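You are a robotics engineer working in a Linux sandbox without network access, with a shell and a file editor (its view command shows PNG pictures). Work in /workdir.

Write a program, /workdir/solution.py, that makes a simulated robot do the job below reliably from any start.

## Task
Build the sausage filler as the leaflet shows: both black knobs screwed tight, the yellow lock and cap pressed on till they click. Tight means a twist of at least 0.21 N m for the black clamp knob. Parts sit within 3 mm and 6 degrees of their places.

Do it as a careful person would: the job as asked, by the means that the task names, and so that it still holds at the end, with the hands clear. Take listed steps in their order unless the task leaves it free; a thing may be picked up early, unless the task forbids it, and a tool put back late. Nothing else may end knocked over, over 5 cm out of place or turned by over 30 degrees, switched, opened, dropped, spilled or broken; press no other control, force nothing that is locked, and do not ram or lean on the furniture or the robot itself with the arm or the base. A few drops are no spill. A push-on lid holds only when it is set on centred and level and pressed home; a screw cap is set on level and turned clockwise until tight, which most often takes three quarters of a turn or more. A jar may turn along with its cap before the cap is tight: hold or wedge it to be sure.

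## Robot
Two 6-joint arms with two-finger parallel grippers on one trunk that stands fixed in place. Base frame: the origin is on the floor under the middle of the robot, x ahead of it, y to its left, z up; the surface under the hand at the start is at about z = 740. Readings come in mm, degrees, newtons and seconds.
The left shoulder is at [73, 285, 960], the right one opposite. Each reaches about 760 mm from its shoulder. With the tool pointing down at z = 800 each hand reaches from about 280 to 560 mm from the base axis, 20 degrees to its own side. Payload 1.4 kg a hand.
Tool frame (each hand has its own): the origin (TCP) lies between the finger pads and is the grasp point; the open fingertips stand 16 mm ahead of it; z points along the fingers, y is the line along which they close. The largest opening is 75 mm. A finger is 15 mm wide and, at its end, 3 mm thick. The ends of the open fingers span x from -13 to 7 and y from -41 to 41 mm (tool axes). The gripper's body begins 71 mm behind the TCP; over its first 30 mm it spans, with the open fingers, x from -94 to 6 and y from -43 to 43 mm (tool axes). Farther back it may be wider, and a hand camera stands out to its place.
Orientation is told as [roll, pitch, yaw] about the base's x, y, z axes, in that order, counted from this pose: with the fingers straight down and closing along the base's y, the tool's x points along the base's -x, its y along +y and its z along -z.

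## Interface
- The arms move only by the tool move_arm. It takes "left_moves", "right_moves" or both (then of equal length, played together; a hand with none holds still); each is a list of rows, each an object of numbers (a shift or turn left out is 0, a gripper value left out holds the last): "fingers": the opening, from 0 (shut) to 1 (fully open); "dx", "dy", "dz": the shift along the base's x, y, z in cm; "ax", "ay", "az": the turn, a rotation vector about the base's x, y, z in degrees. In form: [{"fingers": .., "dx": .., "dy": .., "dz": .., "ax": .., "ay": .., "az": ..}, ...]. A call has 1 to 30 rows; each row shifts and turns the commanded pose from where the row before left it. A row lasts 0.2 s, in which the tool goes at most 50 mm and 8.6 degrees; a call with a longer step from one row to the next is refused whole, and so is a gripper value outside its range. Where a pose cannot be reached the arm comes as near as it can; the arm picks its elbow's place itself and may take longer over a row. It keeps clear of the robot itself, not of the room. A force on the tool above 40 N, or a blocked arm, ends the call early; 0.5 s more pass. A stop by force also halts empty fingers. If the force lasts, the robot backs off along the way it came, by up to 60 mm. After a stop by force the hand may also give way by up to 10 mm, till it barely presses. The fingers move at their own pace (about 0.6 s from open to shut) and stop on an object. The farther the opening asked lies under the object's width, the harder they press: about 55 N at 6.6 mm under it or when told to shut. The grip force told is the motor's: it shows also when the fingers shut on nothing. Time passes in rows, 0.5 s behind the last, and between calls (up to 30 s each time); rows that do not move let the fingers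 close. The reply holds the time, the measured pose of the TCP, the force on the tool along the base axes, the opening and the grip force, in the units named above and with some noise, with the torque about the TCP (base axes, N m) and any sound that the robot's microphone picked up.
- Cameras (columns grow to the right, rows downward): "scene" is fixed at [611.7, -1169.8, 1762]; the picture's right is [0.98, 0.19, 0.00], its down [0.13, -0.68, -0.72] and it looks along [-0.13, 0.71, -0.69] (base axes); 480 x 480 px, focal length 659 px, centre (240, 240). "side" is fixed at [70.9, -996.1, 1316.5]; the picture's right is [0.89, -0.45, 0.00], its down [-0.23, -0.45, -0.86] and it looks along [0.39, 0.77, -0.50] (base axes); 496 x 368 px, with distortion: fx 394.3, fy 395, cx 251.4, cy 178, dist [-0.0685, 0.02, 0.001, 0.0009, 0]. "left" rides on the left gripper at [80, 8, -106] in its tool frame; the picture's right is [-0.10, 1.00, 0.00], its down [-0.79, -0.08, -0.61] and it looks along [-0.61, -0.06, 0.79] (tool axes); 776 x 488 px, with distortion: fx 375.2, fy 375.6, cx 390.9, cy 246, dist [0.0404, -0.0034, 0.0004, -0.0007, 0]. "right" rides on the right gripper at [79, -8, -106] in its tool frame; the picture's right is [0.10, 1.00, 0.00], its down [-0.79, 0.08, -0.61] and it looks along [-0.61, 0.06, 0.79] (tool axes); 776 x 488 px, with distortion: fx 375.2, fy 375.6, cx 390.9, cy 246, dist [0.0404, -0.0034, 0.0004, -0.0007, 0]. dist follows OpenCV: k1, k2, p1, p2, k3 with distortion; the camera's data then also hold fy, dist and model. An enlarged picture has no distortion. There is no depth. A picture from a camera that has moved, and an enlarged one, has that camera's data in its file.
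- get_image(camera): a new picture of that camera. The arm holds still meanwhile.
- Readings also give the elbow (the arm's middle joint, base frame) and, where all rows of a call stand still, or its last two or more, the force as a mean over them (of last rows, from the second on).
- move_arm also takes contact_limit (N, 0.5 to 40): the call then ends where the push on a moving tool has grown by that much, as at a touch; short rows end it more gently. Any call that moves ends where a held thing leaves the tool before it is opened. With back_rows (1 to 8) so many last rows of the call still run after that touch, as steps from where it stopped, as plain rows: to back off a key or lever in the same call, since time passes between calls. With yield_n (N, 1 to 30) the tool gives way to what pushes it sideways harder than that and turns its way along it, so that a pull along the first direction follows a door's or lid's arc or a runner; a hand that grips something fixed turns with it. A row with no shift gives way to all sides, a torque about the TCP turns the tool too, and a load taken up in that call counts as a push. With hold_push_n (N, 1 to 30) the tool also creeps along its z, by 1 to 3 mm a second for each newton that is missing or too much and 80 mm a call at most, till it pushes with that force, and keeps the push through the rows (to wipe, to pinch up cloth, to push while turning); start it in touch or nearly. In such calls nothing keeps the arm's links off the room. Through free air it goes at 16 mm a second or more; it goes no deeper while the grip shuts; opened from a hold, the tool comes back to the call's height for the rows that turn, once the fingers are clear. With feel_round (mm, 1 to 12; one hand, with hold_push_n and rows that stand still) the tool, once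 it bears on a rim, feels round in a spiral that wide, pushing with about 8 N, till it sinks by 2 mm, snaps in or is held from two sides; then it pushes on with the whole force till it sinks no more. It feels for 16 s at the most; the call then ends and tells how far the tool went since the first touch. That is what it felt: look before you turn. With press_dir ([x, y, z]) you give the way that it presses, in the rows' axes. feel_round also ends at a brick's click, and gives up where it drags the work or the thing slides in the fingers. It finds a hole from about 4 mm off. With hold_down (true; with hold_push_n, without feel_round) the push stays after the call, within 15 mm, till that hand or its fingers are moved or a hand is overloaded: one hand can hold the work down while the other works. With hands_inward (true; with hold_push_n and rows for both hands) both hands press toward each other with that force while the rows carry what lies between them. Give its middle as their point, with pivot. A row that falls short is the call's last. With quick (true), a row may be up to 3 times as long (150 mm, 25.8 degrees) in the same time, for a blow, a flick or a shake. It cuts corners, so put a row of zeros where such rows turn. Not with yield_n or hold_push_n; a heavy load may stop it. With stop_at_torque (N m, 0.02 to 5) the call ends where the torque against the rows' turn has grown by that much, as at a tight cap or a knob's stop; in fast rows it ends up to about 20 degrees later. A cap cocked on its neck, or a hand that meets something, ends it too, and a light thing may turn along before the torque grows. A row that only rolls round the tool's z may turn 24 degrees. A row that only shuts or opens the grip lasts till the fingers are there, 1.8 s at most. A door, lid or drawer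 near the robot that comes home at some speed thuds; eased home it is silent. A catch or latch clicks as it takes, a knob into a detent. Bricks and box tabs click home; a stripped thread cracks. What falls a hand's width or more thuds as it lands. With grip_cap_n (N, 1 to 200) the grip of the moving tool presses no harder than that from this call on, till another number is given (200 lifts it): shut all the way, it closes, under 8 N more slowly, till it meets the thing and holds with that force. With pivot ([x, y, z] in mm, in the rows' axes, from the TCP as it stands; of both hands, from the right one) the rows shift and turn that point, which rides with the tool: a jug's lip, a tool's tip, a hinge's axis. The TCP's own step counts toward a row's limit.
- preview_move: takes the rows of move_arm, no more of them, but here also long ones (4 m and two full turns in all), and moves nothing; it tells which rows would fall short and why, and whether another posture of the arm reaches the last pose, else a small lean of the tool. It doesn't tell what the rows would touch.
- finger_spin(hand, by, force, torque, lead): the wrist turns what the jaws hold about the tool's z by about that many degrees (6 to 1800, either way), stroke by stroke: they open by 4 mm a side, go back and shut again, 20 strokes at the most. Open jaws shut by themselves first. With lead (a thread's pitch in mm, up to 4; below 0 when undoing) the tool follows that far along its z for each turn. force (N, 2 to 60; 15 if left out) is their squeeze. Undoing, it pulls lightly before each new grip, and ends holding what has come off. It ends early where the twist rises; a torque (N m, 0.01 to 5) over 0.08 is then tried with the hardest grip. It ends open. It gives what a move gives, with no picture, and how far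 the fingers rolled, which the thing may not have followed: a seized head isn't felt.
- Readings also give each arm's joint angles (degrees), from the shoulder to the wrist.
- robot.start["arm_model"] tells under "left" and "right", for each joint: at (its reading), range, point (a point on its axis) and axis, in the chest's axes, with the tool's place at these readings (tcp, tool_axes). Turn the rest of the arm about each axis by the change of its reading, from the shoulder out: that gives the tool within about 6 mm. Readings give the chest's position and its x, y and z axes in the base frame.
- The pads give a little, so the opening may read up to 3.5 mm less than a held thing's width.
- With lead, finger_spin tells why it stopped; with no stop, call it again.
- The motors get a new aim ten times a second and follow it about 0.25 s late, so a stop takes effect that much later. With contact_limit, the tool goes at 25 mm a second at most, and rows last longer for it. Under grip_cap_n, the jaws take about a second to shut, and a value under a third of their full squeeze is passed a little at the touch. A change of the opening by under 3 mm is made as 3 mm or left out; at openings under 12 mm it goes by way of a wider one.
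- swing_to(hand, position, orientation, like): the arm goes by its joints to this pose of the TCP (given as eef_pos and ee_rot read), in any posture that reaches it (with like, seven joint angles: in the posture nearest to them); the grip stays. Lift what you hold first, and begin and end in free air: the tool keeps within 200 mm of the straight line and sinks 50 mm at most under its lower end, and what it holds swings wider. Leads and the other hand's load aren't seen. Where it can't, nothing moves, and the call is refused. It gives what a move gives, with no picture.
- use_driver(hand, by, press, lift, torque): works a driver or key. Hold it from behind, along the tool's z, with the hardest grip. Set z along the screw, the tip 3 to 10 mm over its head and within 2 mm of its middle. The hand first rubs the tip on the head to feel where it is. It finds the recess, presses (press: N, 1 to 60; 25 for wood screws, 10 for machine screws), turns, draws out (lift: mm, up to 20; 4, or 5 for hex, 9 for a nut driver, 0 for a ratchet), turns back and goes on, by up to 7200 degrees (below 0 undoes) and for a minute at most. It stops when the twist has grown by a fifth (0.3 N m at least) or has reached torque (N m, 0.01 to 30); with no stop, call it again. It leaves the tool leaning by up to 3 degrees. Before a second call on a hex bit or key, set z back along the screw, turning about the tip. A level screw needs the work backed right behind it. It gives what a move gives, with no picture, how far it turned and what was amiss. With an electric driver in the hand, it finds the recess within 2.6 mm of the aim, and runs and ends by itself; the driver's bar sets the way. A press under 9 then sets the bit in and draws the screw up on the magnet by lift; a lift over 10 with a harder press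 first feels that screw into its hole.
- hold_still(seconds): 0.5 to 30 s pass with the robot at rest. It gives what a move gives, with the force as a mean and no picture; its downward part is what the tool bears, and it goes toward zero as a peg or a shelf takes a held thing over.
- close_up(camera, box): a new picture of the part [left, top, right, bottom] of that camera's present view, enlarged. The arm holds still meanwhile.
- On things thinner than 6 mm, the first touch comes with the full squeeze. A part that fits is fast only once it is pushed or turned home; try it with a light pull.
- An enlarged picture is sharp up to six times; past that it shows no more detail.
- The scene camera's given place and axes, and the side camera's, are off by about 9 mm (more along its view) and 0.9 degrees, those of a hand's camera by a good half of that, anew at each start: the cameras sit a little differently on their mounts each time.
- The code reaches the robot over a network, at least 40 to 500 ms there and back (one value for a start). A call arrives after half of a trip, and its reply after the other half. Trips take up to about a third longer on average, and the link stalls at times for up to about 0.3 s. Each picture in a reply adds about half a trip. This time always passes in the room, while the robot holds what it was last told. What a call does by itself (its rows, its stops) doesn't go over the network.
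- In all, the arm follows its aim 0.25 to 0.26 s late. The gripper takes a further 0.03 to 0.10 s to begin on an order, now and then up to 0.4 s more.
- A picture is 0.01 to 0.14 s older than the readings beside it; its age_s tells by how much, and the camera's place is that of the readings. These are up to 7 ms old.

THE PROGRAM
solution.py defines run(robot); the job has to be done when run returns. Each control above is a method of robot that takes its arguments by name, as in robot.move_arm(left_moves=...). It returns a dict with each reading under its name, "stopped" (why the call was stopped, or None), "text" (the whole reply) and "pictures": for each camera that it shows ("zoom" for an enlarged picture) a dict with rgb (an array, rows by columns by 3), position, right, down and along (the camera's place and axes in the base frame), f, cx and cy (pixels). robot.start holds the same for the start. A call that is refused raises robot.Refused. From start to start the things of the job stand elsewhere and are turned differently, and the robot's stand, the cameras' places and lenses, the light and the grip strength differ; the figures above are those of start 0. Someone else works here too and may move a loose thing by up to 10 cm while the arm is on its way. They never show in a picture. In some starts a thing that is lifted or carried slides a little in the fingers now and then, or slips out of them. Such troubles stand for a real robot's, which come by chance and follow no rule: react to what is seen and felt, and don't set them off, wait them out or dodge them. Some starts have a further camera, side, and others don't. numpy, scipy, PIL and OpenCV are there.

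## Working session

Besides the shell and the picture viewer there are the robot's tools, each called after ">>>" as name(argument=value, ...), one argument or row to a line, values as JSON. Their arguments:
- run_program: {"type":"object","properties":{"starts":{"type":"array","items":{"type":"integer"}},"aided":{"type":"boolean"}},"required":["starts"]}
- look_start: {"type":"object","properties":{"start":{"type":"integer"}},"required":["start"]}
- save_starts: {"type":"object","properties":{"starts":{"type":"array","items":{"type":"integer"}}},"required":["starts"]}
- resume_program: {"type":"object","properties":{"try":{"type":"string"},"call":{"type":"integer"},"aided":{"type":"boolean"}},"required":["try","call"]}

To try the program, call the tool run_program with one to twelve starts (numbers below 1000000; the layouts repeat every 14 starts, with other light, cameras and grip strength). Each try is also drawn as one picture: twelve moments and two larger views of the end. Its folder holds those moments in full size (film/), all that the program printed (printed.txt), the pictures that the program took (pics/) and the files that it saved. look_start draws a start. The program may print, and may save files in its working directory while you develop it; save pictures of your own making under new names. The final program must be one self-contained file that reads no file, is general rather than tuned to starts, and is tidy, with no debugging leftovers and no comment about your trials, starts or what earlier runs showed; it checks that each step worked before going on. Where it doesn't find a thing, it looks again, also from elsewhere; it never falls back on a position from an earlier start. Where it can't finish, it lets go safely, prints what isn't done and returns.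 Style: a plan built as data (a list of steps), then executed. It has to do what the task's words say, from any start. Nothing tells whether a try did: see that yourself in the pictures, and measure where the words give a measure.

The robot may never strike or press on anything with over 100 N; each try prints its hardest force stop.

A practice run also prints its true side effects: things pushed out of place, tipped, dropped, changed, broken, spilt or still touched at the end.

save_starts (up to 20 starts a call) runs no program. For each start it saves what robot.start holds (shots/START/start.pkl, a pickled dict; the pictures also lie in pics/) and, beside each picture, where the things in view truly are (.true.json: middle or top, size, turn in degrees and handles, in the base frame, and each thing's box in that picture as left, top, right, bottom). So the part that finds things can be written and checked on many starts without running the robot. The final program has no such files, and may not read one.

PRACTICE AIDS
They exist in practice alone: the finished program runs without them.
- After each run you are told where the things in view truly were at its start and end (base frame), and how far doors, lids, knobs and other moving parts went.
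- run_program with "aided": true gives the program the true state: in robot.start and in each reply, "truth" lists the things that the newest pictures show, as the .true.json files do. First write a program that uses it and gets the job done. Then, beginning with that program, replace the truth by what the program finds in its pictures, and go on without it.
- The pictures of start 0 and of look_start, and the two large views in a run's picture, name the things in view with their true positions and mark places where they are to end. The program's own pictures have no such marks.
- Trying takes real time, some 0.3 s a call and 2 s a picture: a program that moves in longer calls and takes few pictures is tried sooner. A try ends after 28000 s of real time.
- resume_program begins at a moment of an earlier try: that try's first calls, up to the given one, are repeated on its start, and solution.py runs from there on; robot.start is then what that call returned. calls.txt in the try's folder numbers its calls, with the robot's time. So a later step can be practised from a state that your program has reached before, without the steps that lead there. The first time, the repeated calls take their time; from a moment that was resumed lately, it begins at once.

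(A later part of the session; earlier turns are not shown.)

```bash
cd /workdir && cat src/k_scene.py
```

```text
# ---------------------------------------------------------------- what stands where

CELL, CORNER, CELLS = 4.0, np.array([100.0, -800.0]), (225, 400)
GROUND = np.dstack([*np.meshgrid(*(low + CELL * np.arange(n) for low, n in zip(CORNER, CELLS))),
                    np.full(CELLS[::-1], TABLE)])
FROM_SHOULDERS = np.array([np.linalg.norm(GROUND[..., :2] - SHOULDER[:2] * (1, side), axis=2) for side in (1, -1)])


def on_map(image, points):
    cells = np.rint((np.asarray(points)[..., :2] - CORNER) / CELL).astype(int).clip(0, np.subtract(CELLS, 1))
    return image[cells[..., 1], cells[..., 0]]


def morph(mask, operation, size):
    disc = cv2.getStructuringElement(cv2.MORPH_ELLIPSE, (size, size))
    return cv2.morphologyEx(mask.astype(np.uint8), operation, disc) > 0


def floor_maps(shots):
    """For each cell of the table: how far the pictures agree that it is bare, and that it bears wood."""
    bare, wood, seen = np.zeros((3, *CELLS[::-1]))
    for shot in shots:
        view = view_of(shot)
        edges = cv2.morphologyEx(cv2.GaussianBlur(view.tone[..., 1], (0, 0), 1), cv2.MORPH_GRADIENT, np.ones((3, 3)))
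        plain = morph(hue_mask(view, "grey") & (edges < 0.065), cv2.MORPH_OPEN, 7)
        weight = (view.project(GROUND)[1] > 50) * (300 / np.linalg.norm(GROUND - view.eye, axis=2)) ** 3
        for total, mask, level in ((bare, plain, 0), (wood, hue_mask(view, "wood"), 7), (seen, view.clear, 0)):
            total += weight * from_above(view, mask.astype(np.float32), TABLE + level, CORNER, CELLS, CELL)
    return bare / (seen + 1e-3), wood / (seen + 1e-3)


def table_top(bare):
    """The cells of the table and of a wall that may join it: the hull of the largest bare patch."""
    patches = cv2.findContours(morph(bare > 0.6, cv2.MORPH_OPEN, 7).astype(np.uint8), cv2.RETR_EXTERNAL,
                               cv2.CHAIN_APPROX_NONE)[0]
    hull = cv2.convexHull(max(patches, key=cv2.contourArea))
    return cv2.fillConvexPoly(np.zeros(bare.shape, np.uint8), hull, 1) > 0


def behind_front(top, bare):
    """Those of the table's cells that lie straight behind its front edge, where no wall joins it."""
    def front(axes, width):
        cells = plain @ axes
        return cells[cells[:, 0] < cells[:, 0].min() + width, 1]

    plain = GROUND[top & morph(bare > 0.6, cv2.MORPH_OPEN, 7)]
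    axes = max(turns(2, np.arange(-70, 71)), key=lambda axes: len(front(axes, 60)))
    along, ends = GROUND @ axes[:, 1], front(axes, 190)
    return top & (along >= ends.min()) & (along <= ends.max())


def find_leaflet(bare):
    """The leaflet: a straight foot with bare table before it and print behind it."""
    dark, reach, best = (1 - bare).astype(np.float32), 64, (-1, None)
    offsets = np.dstack(np.meshgrid(*[CELL * np.arange(-reach, reach + 1)] * 2))
    for yaw in range(-70, 71, 2):
        depth, along = np.moveaxis(offsets @ turn("z", yaw)[:2, :2], 2, 0)
        strips = [((depth > low) & (depth < high) & (np.abs(along) < 210)).astype(np.float32)
                  for low, high in ((-24, -10), (-4, 4), (10, 110))]
        before, foot, behind = (cv2.filter2D(dark, -1, strip / strip.sum()) for strip in strips)
        score = (foot - before) * np.minimum(np.minimum(behind, 0.9 - behind), 0.3)
        row, column = np.unravel_index(score.argmax(), score.shape)
        if score[row, column] > best[0]:
            best = (score[row, column], shift(*GROUND[row, column]) @ turn("z", yaw))
    return Body(LEAFLET, best[1])


class Part(Body):
    """A part of the filler. Once built in, it has a place on the base and a seat, where it was seen to sit."""

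    def __init__(self, kind, at):
        super().__init__(kind.shape, at)
        self.kind, self.stance, self.place, self.seat = kind, at, None, None

    @property
    def toppled(self):
        return bool(self.kind.falls) and lean(self.at) > 37

    def lay(self, at):
        """Puts the part there and turns it that way, but as high and as upright as its stance has it."""
        spin = (at @ inverse(self.stance))[:2, :2]
        self.at = turn("z", bearing((spin[0, 0] + spin[1, 1], spin[1, 0] - spin[0, 1]))) @ self.stance
        self.at[:2, 3] = at[:2, 3]


def coloured(view, mask, kind, at, others):
    """How far a part, where a view shows it, has its colour; a washer also has to be lighter than what lies round it."""
    body, light = Body(kind.shape, at), view.tone[..., 1]
    skin = carry(at, kind.shape.skin[:150])
    columns, rows = view.project(skin[view.sees(skin, (body, *others))])[0].astype(int).T
    share = mask[rows, columns].sum() / max(len(rows), 1)
    if kind is WASHER and share:
        ground = view.project(body.middle + 1.25 * kind.shape.reach * ROUND[:, :2, 0] @ view.camera.at[:3, :2].T)[0]
        share *= np.clip((np.percentile(light[rows, columns], 75) - np.median(sample(light, ground[None]))) / 0.14, 0, 1)
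    return share


def judge(view, mask, kind, at, others, play=5.0):
    """Fits a lying part to a view. Gives the edges' support, the share of the part in view, and the pose."""
    body = Body(kind.shape, at, (play, play, 0.7, 1, 1, 6))
    share = view.sees(carry(at, kind.shape.skin[:150]), others).mean()
    if share < 0.4:
        return 0.0, 0.0, at
    support = fit([view], [body], others, (play, 2.5, 1.2))[0][0]
    return support * min(coloured(view, mask, kind, body.at, others) / 0.55, 1), share, body.at


def spot_parts(view, mask, kind, stances, spot, reach, others, least=0.2):
    """The poses round a spot at which one view may show such a part, with their support."""
    found, tried = [], []
    step = float(np.clip(kind.shape.reach / 12, 1.5, 3))
    for score, at in scan(view, kind.shape, mask.astype(np.uint8), stances, spot, reach, step)[:40]:
        if len(tried) < 3 and score > least and all(norm(between(at, old) * (1, 1, 1, .3, .3, .3)) > 12 for old in tried):
            tried.append(at)
            least = max(least, 0.7 * score)
            support, _, at = judge(view, mask, kind, at, others)
            found.append((support, at))
    return [item for item in found if item[0] > 0.45]


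def on_table(kind):
    return shift(z=TABLE) @ kind.yaws @ kind.lying


def on_rest(kind):
    return shift(z=kind.perch) @ on_table(kind)


def on_side(kind, angle=None):
    angle = kind.falls[0] if angle is None else angle
    return shift(z=TABLE) @ spins(int(kind.shape.reach) + 6 if angle % 180 else 1) @ kind.tipped(angle)


# Which kinds are sought in which stances, and in how many pictures: at first, and when a part may have fallen.
FIRST_SEARCHES = ((KINDS[:-2], on_rest, 2), (KINDS[-2:], on_rest, 2), (KINDS, on_rest, 8))
LATER_SEARCHES = (*FIRST_SEARCHES[:2], (KINDS, on_table, 8), ([kind for kind in KINDS if kind.falls], on_side, 4),
                  ((KNOB, CAP), functools.partial(on_side, angle=180), 4))


def find_parts(shots, stances, marks, others, depth):
    """Looks for the kinds of parts, in their stances, in the best few pictures of each marked patch of the table.

    Gives parts, each with how well all pictures bear it out; a toppled one also has to fill such a patch.
    """
    spots, counts = np.unique(np.round(GROUND[marks][:, :2] / 100) * 100, axis=0, return_counts=True)
    spots, sights, guesses = spots[counts > 5], [], []
    if not len(spots) or not stances:
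        return []
    corners = np.array([around((*spot, TABLE + 20), np.array([50, 50, 20])) for spot in spots])
    for shot in shots:
        view = view_of(shot)
        seen = view.sees(corners.reshape(-1, 3), others).reshape(len(spots), -1).mean(1)
        sights.append(np.sqrt(seen) / np.linalg.norm(corners.mean(1) - view.eye, axis=1))
    for shot, sight in zip(shots, sights):
        view = view_of(shot)
        masks = {hue: hue_mask(view, hue) for hue in {kind.hue for kind in stances}}
        for spot, kind in itertools.product(spots[sight > np.sort(sights, 0)[-depth - 1]], stances):
            found = spot_parts(view, masks[kind.hue], kind, stances[kind], spot, 58, others)
            guesses += [(support, Part(kind, at)) for support, at in found]
    kept = []
    for _, part in sorted(guesses, key=lambda guess: -guess[0]):
        if all(old.kind is not part.kind or norm(old.middle - part.middle) > 6 for old in kept):
            kept.append(part)
    kept = [part for part in kept if footprint(part, 0).any()]
    apart = [0.5 + 0.9 * marks[footprint(part, 8)].mean() if part.toppled else 1 for part in kept]
    return sorted(zip(merits(shots, kept, others, 0.0) * apart, kept), key=lambda item: -item[0])


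def merits(shots, parts, others, trust):
    """How well the pictures bear each part out; one that they hardly show gets the trust."""
    sums = np.tile((0.1 * trust, 0.1), (len(parts), 1))
    for view in map(view_of, shots if parts else ()):
        masks = {hue: hue_mask(view, hue) for hue in {part.kind.hue for part in parts}}
        for total, part in zip(sums, parts):
            support, share, _ = judge(view, masks[part.kind.hue], part.kind, part.at, [b for b in others if b is not part])
            total += share * (300 / norm(part.middle - view.eye)) ** 2 * np.array([support, 1])
    return sums[:, 0] / sums[:, 1]


def footprint(body, margin):
    """The cells of the table that lie under a body or near it."""
    cells = np.rint((body.skin[:, :2] - CORNER) / CELL).astype(np.int32)
    mask = cv2.fillConvexPoly(np.zeros(CELLS[::-1], np.uint8), cv2.convexHull(cells), 1)
    return morph(mask, cv2.MORPH_DILATE, 2 * int(margin / CELL) + 1)


def distance_map(free):
    return cv2.distanceTransform(free.astype(np.uint8), cv2.DIST_L2, 5) * CELL - CELL / 2


class Boards:
    """The low wooden rests, as far as the floor map shows them."""

    def __init__(self, wood):
        self.away = distance_map(~wood)

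    def gaps(self, points):
        return np.maximum(on_map(self.away, points), points[:, 2] - TABLE - 15)


class Scene:
    """Where things stand, as last seen."""

    def __init__(self, base):
        self.base, self.parts = Body(BASE, base), []
        self.leaflet = self.wood = self.boards = self.room = self.planned = None
        self.rests = {}

    @property
    def built(self):
        return [part for part in self.parts if part.seat is not None]

    @property
    def loose(self):
        return [part for part in self.parts if part.seat is None]

    def lying(self, kind):
        return [part for part in self.loose if part.kind is kind]

    def part_on(self, seat):
        return min(self.built, key=lambda part: norm((part.place - seat)[:3, 3]))

    def move_base(self, at):
        self.base.at = at
        for part in self.built:
            part.at = at @ part.seat

    def work(self, *without):
        """The base and what is built on it, as one body that stands level."""
        whole = Group([Body(BASE, np.eye(4)), *(Body(part.shape, part.seat) for part in self.built if part not in without)])
        return Body(whole, shift(*self.base.at[:3, 3]) @ turn("z", bearing(self.base.at[:, 0])), (3, 3, 3, 0.25, 0.25, 0.7))

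    def bodies(self, *without):
        return [body for body in (self.base, self.leaflet, *self.rests.values(), *self.parts) if body not in without]

    def obstacles(self, *without):
        return [body for body in (self.boards, *self.bodies()) if body not in without]

    @property
    def site(self):
        """The base's pose for the work on it."""
        return self.base.at if self.planned is None else self.planned

    def bench(self):
        """The cells of the table that the work on the base needs."""
        return footprint(Body(BASE, self.site), 40) | footprint(Body(NOZZLE.shape, self.site @ NOZZLE_SEAT), 40)

    def lacks(self, kind):
        return kind.count - sum(part.kind is kind for part in self.parts)

    def take_in(self, shots):
        """Finds the loose parts anew in pictures of the whole table and, the first time, what else stands on it."""
        bare, wood = floor_maps(shots)
        top, first = table_top(bare), self.leaflet is None
        self.leaflet = self.leaflet or find_leaflet(bare)
        self.parts = self.built + list(itertools.compress(self.loose, merits(shots, self.loose, self.bodies(), 1.0) > 0.5))
        marks = (bare < 0.72) & (FROM_SHOULDERS.min(0) < 770) & (GROUND[..., 0] > 180) & morph(top, cv2.MORPH_ERODE, 5)
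        known = [footprint(body, 8 if body is self.leaflet else 12) for body in (self.leaflet, self.base, *self.loose)]
        marks = morph(marks & ~np.any(known, 0), cv2.MORPH_OPEN, 3)
        for kinds, stances_of, depth in FIRST_SEARCHES if first else LATER_SEARCHES:
            stances = {kind: stances_of(kind) for kind in kinds if self.lacks(kind)}
            for merit, part in find_parts(shots, stances, marks, self.bodies(), depth):
                apart = all(min(old.distance(part.skin).min(), part.distance(old.skin).min()) > -3 for old in self.parts)
                apart &= all(norm(old.middle - part.middle) > 18 for old in self.parts)
                if merit > 0.5 and apart and self.lacks(part.kind):
                    part.stance = stances[part.kind][0]
                    part.lay(part.at)
                    self.parts.append(part)
                    marks &= ~footprint(part, 14)
            marks &= ~morph(wood > 0.3, cv2.MORPH_DILATE, 3)
        if first:
            self.map_out(shots, behind_front(top, bare), wood > 0.3)

    def map_boards(self, arms):
        """Leaves the boards out where a part lies on one, or leans on one so that it could not be taken otherwise."""
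        boards = Boards(self.wood)
        covered = [footprint(part, 26) for part in self.loose if on_map(self.wood, part.skin).mean() > 0.15
                   or boards.gaps(part.skin).min() < 12 and not any(takers(arms, part, [boards]))]
        self.boards = Boards(self.wood & ~np.any(covered, 0))

    def map_out(self, shots, top, wood):
        """Notes the rests, and how far each cell of the table is from them, the leaflet and the table's edge."""
        for part in self.parts:
            level = levelled(part.at)
            if part.kind is BRIDGE:
                self.rests[BRIDGE] = Body(BRIDGE_REST, level)
            if part.kind is RING:
                self.rests[RING] = find_seal_board(shots, level, self.bodies())
            if part.kind.hue == "yellow":
                wood &= ~footprint(part, 12)
        fixed = np.any([footprint(body, 0) for body in (self.leaflet, *self.rests.values())], 0)
        wood = morph(morph(wood & ~morph(fixed, cv2.MORPH_DILATE, 9), cv2.MORPH_CLOSE, 5), cv2.MORPH_OPEN, 5)
        self.wood = wood
        self.room = distance_map(top & ~wood & ~fixed & (GROUND[..., 0] > 175))


def find_seal_board(shots, guess, others):
    """The square board under the ring."""
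    tries = [Body(SEAL_BOARD, guess @ turn("z", yaw)) for yaw in range(0, 90, 10)]
    merits = np.zeros(len(tries))
    for view in map(view_of, shots):
        if view.sees(tries[0].skin[:100], others).mean() > 0.5 and norm(guess[:3, 3] - view.eye) < 550:
            for k, board in enumerate(tries):
                support, count = fit([view], [Body(SEAL_BOARD, board.at, (3, 3, 1, 1, 1, 4))], others, (5, 2.5, 1.2))[0]
                merits[k] += support * count
    return tries[int((2 * merits + np.roll(merits, 1) + np.roll(merits, -1)).argmax())]
```

```bash
cd /workdir && sed -n 1,430p src/m_skills.py
```

```text
# ---------------------------------------------------------------- looking closely

def refit(views, body, others, reach, guesses=(), level=False):
    """Corrects a body's pose, or one of some further guesses at it, that may be off by the reach.

    Gives the support of its edges, and their number.
    """
    view, tries = views[-1], []
    for guess in (body.at, *guesses):
        start = Body(body.shape, guess)
        ray = unit(start.middle - view.eye)
        for step in [np.zeros(3), *slide(view, start, others, reach)[:3]]:
            step = step - level * ray * step[2] * ray[2] / max(ray[2] ** 2, 0.3)
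            trial = Body(body.shape, shift(*step) @ guess, body.slack)
            support, count = fit(views, [trial], others, (3, 1.5, 0.7, 0.5))[0]
            tries.append((support * count / (count + 12) - 0.006 * norm(trial.middle - body.middle), support, count, trial.at))
    _, support, count, body.at = max(tries, key=lambda item: item[0])
    return support, count


def refit_work(view, work, others, reach, least=0.55):
    """Corrects the pose of the work if a view gives it at least that much support; a poor fit is tried farther off."""
    moved, ray = copy.copy(work), unit(work.middle - view.eye)
    support, count = refit([view], moved, others, reach)
    if support < 0.68 and count > 100:
        guesses = [shift(*away * ray) @ at for at in (work.at, moved.at) for away in (-10, 10)]
        support, count = refit([view], moved, others, 22, [work.at, *guesses])
    if support > least and count > 100:
        work.at = moved.at
    return work.at is moved.at


def reconciled(part, seen, own, other):
    """Shifts of the work, each with a pose of the part, that may square two cameras' views of it.

    The other camera has seen it elsewhere. Each is least sure along its own line of sight.
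    """
    step = seen.middle - part.middle
    at = shift(*-step) @ seen.at if norm(between(part.at, seen.at)[3:5]) > 2.5 else part.at
    across, aside = (way - other * (way @ other) for way in (step, own))
    found = [0 * step]
    for gap in (own * (across @ aside) / (aside @ aside + 0.05), step, across, across - 3.5 * other, across + 3.5 * other):
        if all(norm(gap - old) > 1.5 for old in found):
            found.append(gap)
    return [(-gap, at) for gap in found] + [(0 * step, shift(*step) @ at)] * (norm(step) > 1.5)


def seen_from_afar(views, arm, part, former, others):
    """Where the other hand's views may show a part by the work.

    If it does not fit well nearby, it is also sought farther off, as it stood before the last look, slid and leaning.
    """
    swings = arm.tool @ PIVOTS @ inverse(arm.tool) if part is arm.held and part.shape.reach > 40 else PIVOTS[:0]
    near, far = (Body(part.shape, part.at, (2, 2, 2, 1, 1, 1)) for _ in range(2))
    if refit(views, near, others, 9, swings @ part.at)[0] > 0.7:
        return [near]
    slid = [at @ shift(x) for x in (-16, 16) for at in swings @ part.at if part.kind is BRIDGE]
    leaning_poses = [part.at @ spin @ turn("x", 6) @ inverse(spin) for spin in spins(8)]
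    refit(views, far, others, 26, [former, *swings @ former, *swings @ part.at, *slid, *leaning_poses])
    return [near, far][:1 + (norm(between(near.at, far.at)[:5]) > 2)]


def other_stances(view, part, others, reach):
    """Fits of a small part to a view as if it were tipped otherwise: the support of its edges, their number, its pose."""
    mask = hue_mask(view, part.kind.hue).astype(np.uint8)
    for angle in (0, *part.kind.falls):
        found = max(angle, lean(part.at)) > 4 and scan(view, part.shape, mask, on_side(part.kind, angle), part.middle[:2], reach, 1)
        if found:
            body = Body(part.shape, found[0][1], (3, 3, 1.5, *[5 if angle % 90 else 0.06] * 2, 8))
            yield *refit([view], body, others, 3, [at for _, at in found[1:4]], True), body.at


def tell_ends(view, part, others):
    """Turns a lying part end for end if the view shows that it lies that way."""
    shape, ray = part.kind.ends, part.middle - view.eye
    same, swapped = (Body(shape, part.at @ flip, (3, 3, 3, 0.06, 0.06, 4))
                     for flip in (np.eye(4), shift(z=sum(shape.walls[0][2:4])) @ turn("x", 180)))
    scores = [(support - 0.7) * count for body in (same, swapped)
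              for support, count in fit([view], [body], others, (2.5, 1.2, 0.6, 0.5))]
    if scores[1] > scores[0]:
        part.stance = part.at = shift(*ray * (part.skin[:, 2].min() - swapped.skin[:, 2].min()) / ray[2]) @ swapped.at


def evidence(support, count, *_):
    return (support - 0.5) * count


def borne_out(support, count):
    """Whether so much support of so many edges is more than chance would give."""
    return support > 0.33 + 12 / (count + 18)


def nearest_turn(kind, at, wanted):
    """Of the poses that look like this one, the one that is turned most like the wanted one."""
    if kind.symmetry is ROUND:
        return at @ turn("z", bearing((inverse(at) @ wanted)[:, 0]))
    return min(at @ kind.symmetry, key=lambda other: norm(between(other, wanted)[3:]))


def grips_well(arm, grip):
    return abs(arm.opening - grip.width + 1.5) < 4


def headway(part, grip):
    """How far a hand has to rise from a part to be clear of it."""
    return max(30, part.skin[:, 2].max() + 15 - (part.at @ grip.tool)[2, 3])


def sits_well(offset, step):
    """Whether a part that far from its seat lies on it, or only as far over it as a later push or turn will take it."""
    upright = norm(offset[3:5]) < (3 if step.drop else 5.5) and abs(offset[5]) * (step.kind is WHEEL) < 4.5
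    return upright and norm(offset[:2]) < 5 and -3 < offset[2] < step.stop + 3


def box(body, margin):
    return carry(body.at, around(body.shape.middle, (body.shape.high - body.shape.low) / 2 + margin))


# ---------------------------------------------------------------- the work

ATTEMPTS = 8
# How a part may swing about the pads that hold it.
PIVOTS = np.array([shift(z=10) @ turn("y", swing) @ shift(z=-10) for swing in (-10, -5, 5, 10)])
# The flange's way into its slot: x, y and height from the slot's mouth, its roll, and the force on it.
SIDLE = ((6, -2.8, 6, 8, None), (6, -2.8, -3, 8, (0, 0, -0.5)), (6, 1, -3, 8, (0, 2, -1)), (-5, 1, -5, 8, (-4, 1.5, -1)),
         (-3, 0.5, -11, 5, (-2.5, 0.5, -1.5)), (0, 0, -16, 0, (0, 0, -0.5)))


class Builder:
    """Does the steps of the plan."""

    def __init__(self, robot):
        self.rig, self.scene, self.watcher, self.move = Rig(robot), None, None, None
        self.arms, self.troubled = self.rig.arms, False
        self.troubles = Setback, robot.Refused, ValueError, cv2.error

    def do(self, step):
        """Does a step; after a setback it backs out, looks round and tries again. Tells whether it is done."""
        for attempt in range(ATTEMPTS):
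            try:
                self.troubled = attempt > 0
                if self.troubled:
                    self.back_out()
                    self.look_round()
                getattr(self, step.action)(step)
                return True
            except self.troubles as setback:
                print(f"Setback: {setback}.")
        return False

    def back_out(self):
        """Lifts both hands clear, puts back what they hold and brings them to rest."""
        for arm in self.arms:
            move = self.move if arm.held else None
            if move and not grips_well(arm, move.grip):
                arm.held = None
            self.rig.follow({arm: np.array([arm.joints] * 2)}, free=False)
            if not arm.held and arm.opening > 4:
                self.rig.fingers(arm, freed(move.grip) if move else arm.opening + 8)
            self.rise(arm, 130 if arm.held else np.clip(TABLE + 290 - arm.tool[2, 3], 0, 60))
        if any(arm.held for arm in self.arms):
            self.move.grip.cost += 1
            self.lay_down(replace(self.move, goal=self.move.source), self.move.grip.approach)
        self.rest()

    def rest(self, step=None):
        """Brings both hands up and away from the work."""
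        arm = self.rig.other(self.watcher or self.arms[0])
        if self.scene:
            self.travel(arm, rest_posture(arm))

    def give_up(self):
        """Puts down what the hands hold and brings them clear, as far as that can be done."""
        for _ in range(3):
            with contextlib.suppress(*self.troubles):
                return self.back_out()

    # ---- getting about

    def drive(self, arm, goal):
        """Brings an arm to these joint angles round all that is in its way. Tells whether there is such a way."""
        for margin, pace in ((16, 26 if arm.held else 34), (4, 14)):
            way = route(arm, goal, [*self.scene.obstacles(arm.held), Limb(self.rig.other(arm))], margin)
            if way and not self.rig.follow({arm: joined(*way)}, pace):
                raise Setback(f"the {arm.name} hand was stopped on its way")
            if way:
                self.rig.regain(arm)
                return True
        return False

    def retire(self, arm):
        return np.abs(arm.joints - rest_posture(arm)).max() < 5 or self.drive(arm, rest_posture(arm))

    def travel(self, arm, goal):
        """Brings an arm to these joint angles, the other one out of its way first."""
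        other, self.watcher = self.rig.other(arm), None
        if not self.retire(other) and not (self.retire(arm) and self.retire(other)):
            raise Setback(f"there is no free way for the {other.name} hand")
        if np.abs(arm.joints - goal).max() > 0.5 and not self.drive(arm, goal):
            if not (self.retire(arm) and self.drive(arm, goal)):
                raise Setback(f"there is no free way for the {arm.name} hand")

    def spread(self, arm, gap):
        """Sets the gap of the empty fingers, after drawing back if they lack the room."""
        if abs(gap - arm.opening) > 3:
            if min(clearance(arm, arm.joints, opening, self.scene.obstacles())[0]
                   for opening in np.linspace(arm.opening, gap, 8)) < 8:
                self.travel(arm, rest_posture(arm))
            self.rig.fingers(arm, gap)

    def glide(self, arm, tool, pace=10.0, **options):
        """Moves the tool along a straight line. Tells whether the move ran to its end."""
        return self.rig.follow({arm: arm.reach(straight(arm.tool, tool))}, pace, **options)

    def rise(self, arm, height, pace=10.0):
        """Moves the tool straight up, or down, as far as the arm allows."""
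        path = arm.solve(np.array([shift(z=z) @ arm.tool for z in np.linspace(0, height, int(abs(height) / 5) + 2)]))
        path = path[np.minimum.accumulate(headroom(path)) > min(headroom(path[0]) - 0.5, 1)]
        return len(path) < 2 or self.rig.follow({arm: path}, pace, free=False)

    def settle(self, arm, tool, point, tolerance, tries=6, free=True):
        """Corrects the joints' stick and slip till a point of the tool would meet its goal by the shoulder's lift alone.

        The wrist, whose steps are the finest, stands in for the other joints where it can.
        """
        for _ in range(tries):
            rates, wanted = arm.rates(arm.joints, point), arm.reach(tool) - arm.joints
            for idle in ([0, 2, 5], [0, 2], [0], [2], []):
                moves = wanted.copy()
                moves[idle] = 0
                moves[[1, 3, 4]] += np.linalg.solve(rates[[1, 3, 4]].T, (wanted - moves) @ rates)
                twist = between(arm.tools(arm.joints + moves), tool)[3:]
                if norm(twist[:2]) < 1.2 and abs(twist[2]) < 0.8:
                    break
            moves[1] *= abs(moves[1] * rates[1, 2]) > 1.8
            if not moves[[0, 1, 2, 5]].any() and norm(moves @ rates) < tolerance:
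                return
            if not self.rig.follow({arm: arm.joints + [0 * moves, moves]}, 5, free=free) or norm(arm.force) > 25:
                raise Setback(f"the {arm.name} hand meets something")

    def dipped(self, arm, joints, point, depth):
        """The joints after the shoulder alone has lowered a point of the tool by that much."""
        return joints - (0, depth / arm.rates(joints, point)[1, 2], 0, 0, 0, 0)

    # ---- seeing

    def survey(self, step):
        """Learns the arms' errors and finds all things."""
        for arm in self.arms:
            if arm.opening < WIDEST - 3:
                self.rig.fingers(arm, WIDEST)
        measure_cameras(self.rig)
        shots = sweep(self.rig)
        scene = Scene(calibrate_on_base(self.rig, spot_base(shots)[:2, 3]))
        scene.take_in(shots)
        scene.map_boards(self.arms)
        self.scene = scene
        for _ in range(2):
            if any(map(scene.lacks, KINDS)):
                self.look_round()

    def look_round(self):
        """Finds the base and the loose parts anew."""
        scene = self.scene
        if scene:
            for arm in self.arms:
                self.spread(arm, 0)
            top = max(body.skin[:, 2].max() for body in (scene.base, *scene.parts))
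            shots = sweep(self.rig, next(SWEEP_OFFSETS), top + 47)
            scene.move_base(spot_base(shots, scene.work() if scene.built else None))
            scene.take_in(shots)
            scene.map_boards(self.arms)

    def overlook(self, arm):
        """Finds the base anew from above, near where it is taken to be."""
        middle = carry(self.scene.base.at, (0, 0, 50))
        choices = vantages(arm, middle, (280, 450), (-15, 35))
        choices = choices[arm.tools(choices)[:, 2, 3] > 1000]
        for goal in choices[np.argsort(strain(arm, choices))[:30:10]]:
            self.travel(arm, goal)
            view = self.rig.look(arm)
            support, camera = sight_base(view, middle[:2], self.scene.work())
            if support > 0.7:
                return self.scene.move_base(levelled(view.camera.at @ inverse(camera)))
        raise Setback("the base is not where it was")

    def sight(self, arm, part, reach):
        """Corrects a lying part's pose by a close view. Tells whether it is there."""
        view = self.rig.look(arm, box(part, reach))
        ray = unit(part.middle - view.eye)
        unsure = reach > 10 and ray[2] > -0.6 and part.kind is not PISTON
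        guesses = [shift(*away * ray[:2]) @ part.at for away in (-14, -7, 7, 14) if unsure]
        if part.kind is LOCK and reach > 10:
            guesses += [at @ shift(z=20) @ turn("y", 180) for at in (part.at, *guesses)]
        seen, others = Body(part.shape, part.at, (4, 4, 2, 0.06, 0.06, 8)), self.scene.bodies(part)
        support, count = refit([view], seen, others, reach, guesses, True)
        if part.kind.small and part.kind.falls and (reach > 10 or support < 0.6):
            other = max(other_stances(view, part, others, reach + 12), key=lambda fitted: evidence(*fitted), default=(0, 0))
            steady = np.abs(np.subtract((0, *part.kind.falls), lean(part.at))).min() < 5
            if other[0] > max(0.6, support - 0.1) and evidence(*other) > steady * (1.15 * evidence(support, count) + 2):
                support, count = other[:2]
                part.stance = seen.at = nearest_turn(part.kind, other[2], part.at)
        found = borne_out(support, count)
        if found:
            part.at = seen.at
        if found and part.kind.ends and reach > 10:
            tell_ends(view, part, others)
        if found and part.kind is PISTON and not part.toppled:
            self.sight_square(arm, part)
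        return found

    def make_sure(self, arm, part):
        """Makes sure that a part lies about where it is taken to be; a small one that does not will be sought afresh."""
        if not self.sight(arm, part, 16):
            if part.kind.small:
                self.scene.parts.remove(part)
            raise Setback(f"the {part.kind.name} is not where it was")

    def sight_square(self, arm, piston, trust=0.0):
        """Corrects the piston's turn by a close look at its spindle's square end; each degree of change costs the trust."""
        view = self.rig.look(arm, carry(piston.at, around((0, 0, 165), (12, 12, 18))))
        tries = []
        for spin in range(-45, 45, 15):
            end = Body(SPINDLE_END, piston.at @ turn("z", spin), (8, 8, 3, 0.1, 0.1, 8))
            support, count = refit([view], end, arm.hand(), 5)
            change = bearing((inverse(piston.at) @ end.at)[:, 0])
            if support > 0.55 and count > 60:
                tries.append((support - trust * abs(change), change))
        piston.at = piston.at @ turn("z", max(tries, default=(0, 0))[1])

    def sight_held(self, arm, reach, view=None):
        """Corrects the held part's pose in the fingers. Tells whether it was made out."""
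        view, back = copy.copy(view or self.rig.look(arm, box(arm.held, reach))), inverse(arm.tool)
        view.camera = Body(None, arm.mount)
        others = [Body(body.shape, back @ body.at) for body in (*arm.hand(), *self.scene.bodies(arm.held))]
        seen = Body(arm.held.shape, arm.grip, (1.5, 0.5, 1.5, 1, 3, 1))
        found = borne_out(*refit([view], seen, others, reach, PIVOTS @ arm.grip))
        if found:
            arm.hold(arm.held, arm.tool @ seen.at)
        return found

    def sight_work(self, arm):
        """Corrects the pose of the base and all that is built on it."""
        work = self.scene.work()
        if not refit_work(self.rig.look(arm), work, [*arm.hand(), *self.scene.loose], 10):
            raise Setback("the base is not where it was")
        self.scene.move_base(work.at)

    def watch(self, arm, spot, sink):
        """Brings the other hand's camera to where it sees this hand's work, if there is such a place."""
        watcher = self.rig.other(arm)
        self.spread(watcher, 0)
        for post in watch_posts(watcher, arm, self.scene, carry(self.scene.base.at, spot), sink)[:4]:
            with contextlib.suppress(Setback):
                if self.drive(watcher, post):
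                    self.watcher = watcher
                    return

    def compare(self, arm, part, spot, host=None, lenient=False):
        """Looks at the work and at a part by it, most closely round a spot, and corrects both poses.

        A host is a built-in part whose seat is corrected too. Tells whether all was made out.
        """
        scene, rig = self.scene, self.rig
        close = around(carry(scene.base.at, spot), np.array([1, 1, 0.5]) * min(part.shape.reach + 8, 50))
        views, former = [rig.look(arm), rig.look(arm, close)], part.at
        if part is arm.held:
            self.sight_held(arm, 4, views[part.shape.reach < 50])
        work, seen = scene.work(part), Body(part.shape, part.at, (1, 1, 1, 1, 1, 1) if part is arm.held else (3, 3, 3, 3, 3, 4))
        others = [*arm.hand(), *(body for body in scene.loose if body is not part)]
        refit_work(views[0], work, [seen, *others], 10)
        camera, starts = Body(None, np.eye(4)), [(np.zeros(3), seen.at)]
        if self.watcher:
            far = [rig.look(self.watcher, np.vstack([box(scene.base, 0), box(part, 0)])), rig.look(self.watcher, close)]
            moved = Body(work.shape, work.at, (5, 5, 5, 0.4, 0.4, 0.7))
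            refit_work(far[0], moved, [seen, *others], 16, 0)
            camera = far[0].camera = far[1].camera = Body(None, work.at @ inverse(moved.at) @ far[0].camera.at)
            views, starts = views + far, []
            rays = [unit(close.mean(0) - view.eye) for view in views[::2]]
            for moved in seen_from_afar(far, arm, part, former, [work, *others]):
                starts += reconciled(seen, moved, *rays)
                if part is arm.held and norm(moved.middle - seen.middle) > 9:
                    slipped = Body(part.shape, moved.at, (3, 3, 3, 3, 3, 3))
                    refit(views[:1], slipped, [work, *others], 12, [shift(*away * rays[1]) @ moved.at for away in (-6, 6)])
                    starts += reconciled(slipped, moved, *rays)
            camera.slack = 5, 5, 5, 0.4, 0.4, 0.4
        poses, tries = (work.at, camera.at), []
        for step, seen.at in starts:
            work.at, camera.at = shift(*step) @ poses
            supports = fit(views, [work, seen], others, (2.5, 1.2, 0.6))
            tries.append((sum(support * count / (count + 30) for support, count in supports), supports, work.at, seen.at, camera.at))
        _, supports, work.at, seen.at, camera.at = max(tries, key=lambda item: item[0])
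        least = 0.42 - 0.04 * lenient if part.kind is PISTON else 0.56 if part is arm.held else 0.42 + 0.08 * part.kind.small
        if supports[0][0] < 0.58 - 0.06 * lenient or supports[1][0] < least or not all(borne_out(*some) for some in supports):
            return False
        if part is not arm.held and part.kind.small and part.kind.falls and all(
                coloured(view, hue_mask(view, part.kind.hue), part.kind, seen.at, [work, *others]) < 0.3 for view in views):
            return False
        if host:
            upright = work.at @ nudged(host.place, between(host.place, host.seat) * (0, 0, 0, 0, 0, 1))
            work.shape, moved = scene.work(host).shape, Body(host.shape, upright, (0.4, 0.4, 0.3, 0.2, 0.2, 1))
            if borne_out(*fit(views, [work, seen, moved], others, (2, 1, 0.5))[2]):
                host.seat = inverse(work.at) @ moved.at
        scene.move_base(work.at)
        if part is arm.held:
            arm.hold(part, seen.at)
        else:
            part.at = nearest_turn(part.kind, seen.at, part.at)
        return True

    # ---- taking and setting down

    def take(self, part, move):
        """Picks a part up. Tells whether it lay as the move expects; if not, the move has to be planned anew."""
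        arm, grip = move.arm, move.grip
        self.move, part.at, part.stance = move, move.source, move.source
        self.spread(arm, grip.opening)
        grip.cost += 1
        self.travel(arm, arm.reach(shift(z=HOVER) @ part.at @ grip.approach))
        grip.cost -= 1
        self.make_sure(arm, part)
        change = between(move.source, part.at)
        if norm(change[:3]) > 12 or norm(change[3:]) > 7:
            part.lay(part.at)
            return False
        grip.cost += 1
        self.glide(arm, shift(z=16) @ part.at @ grip.approach)
        self.sight(arm, part, 5)
```

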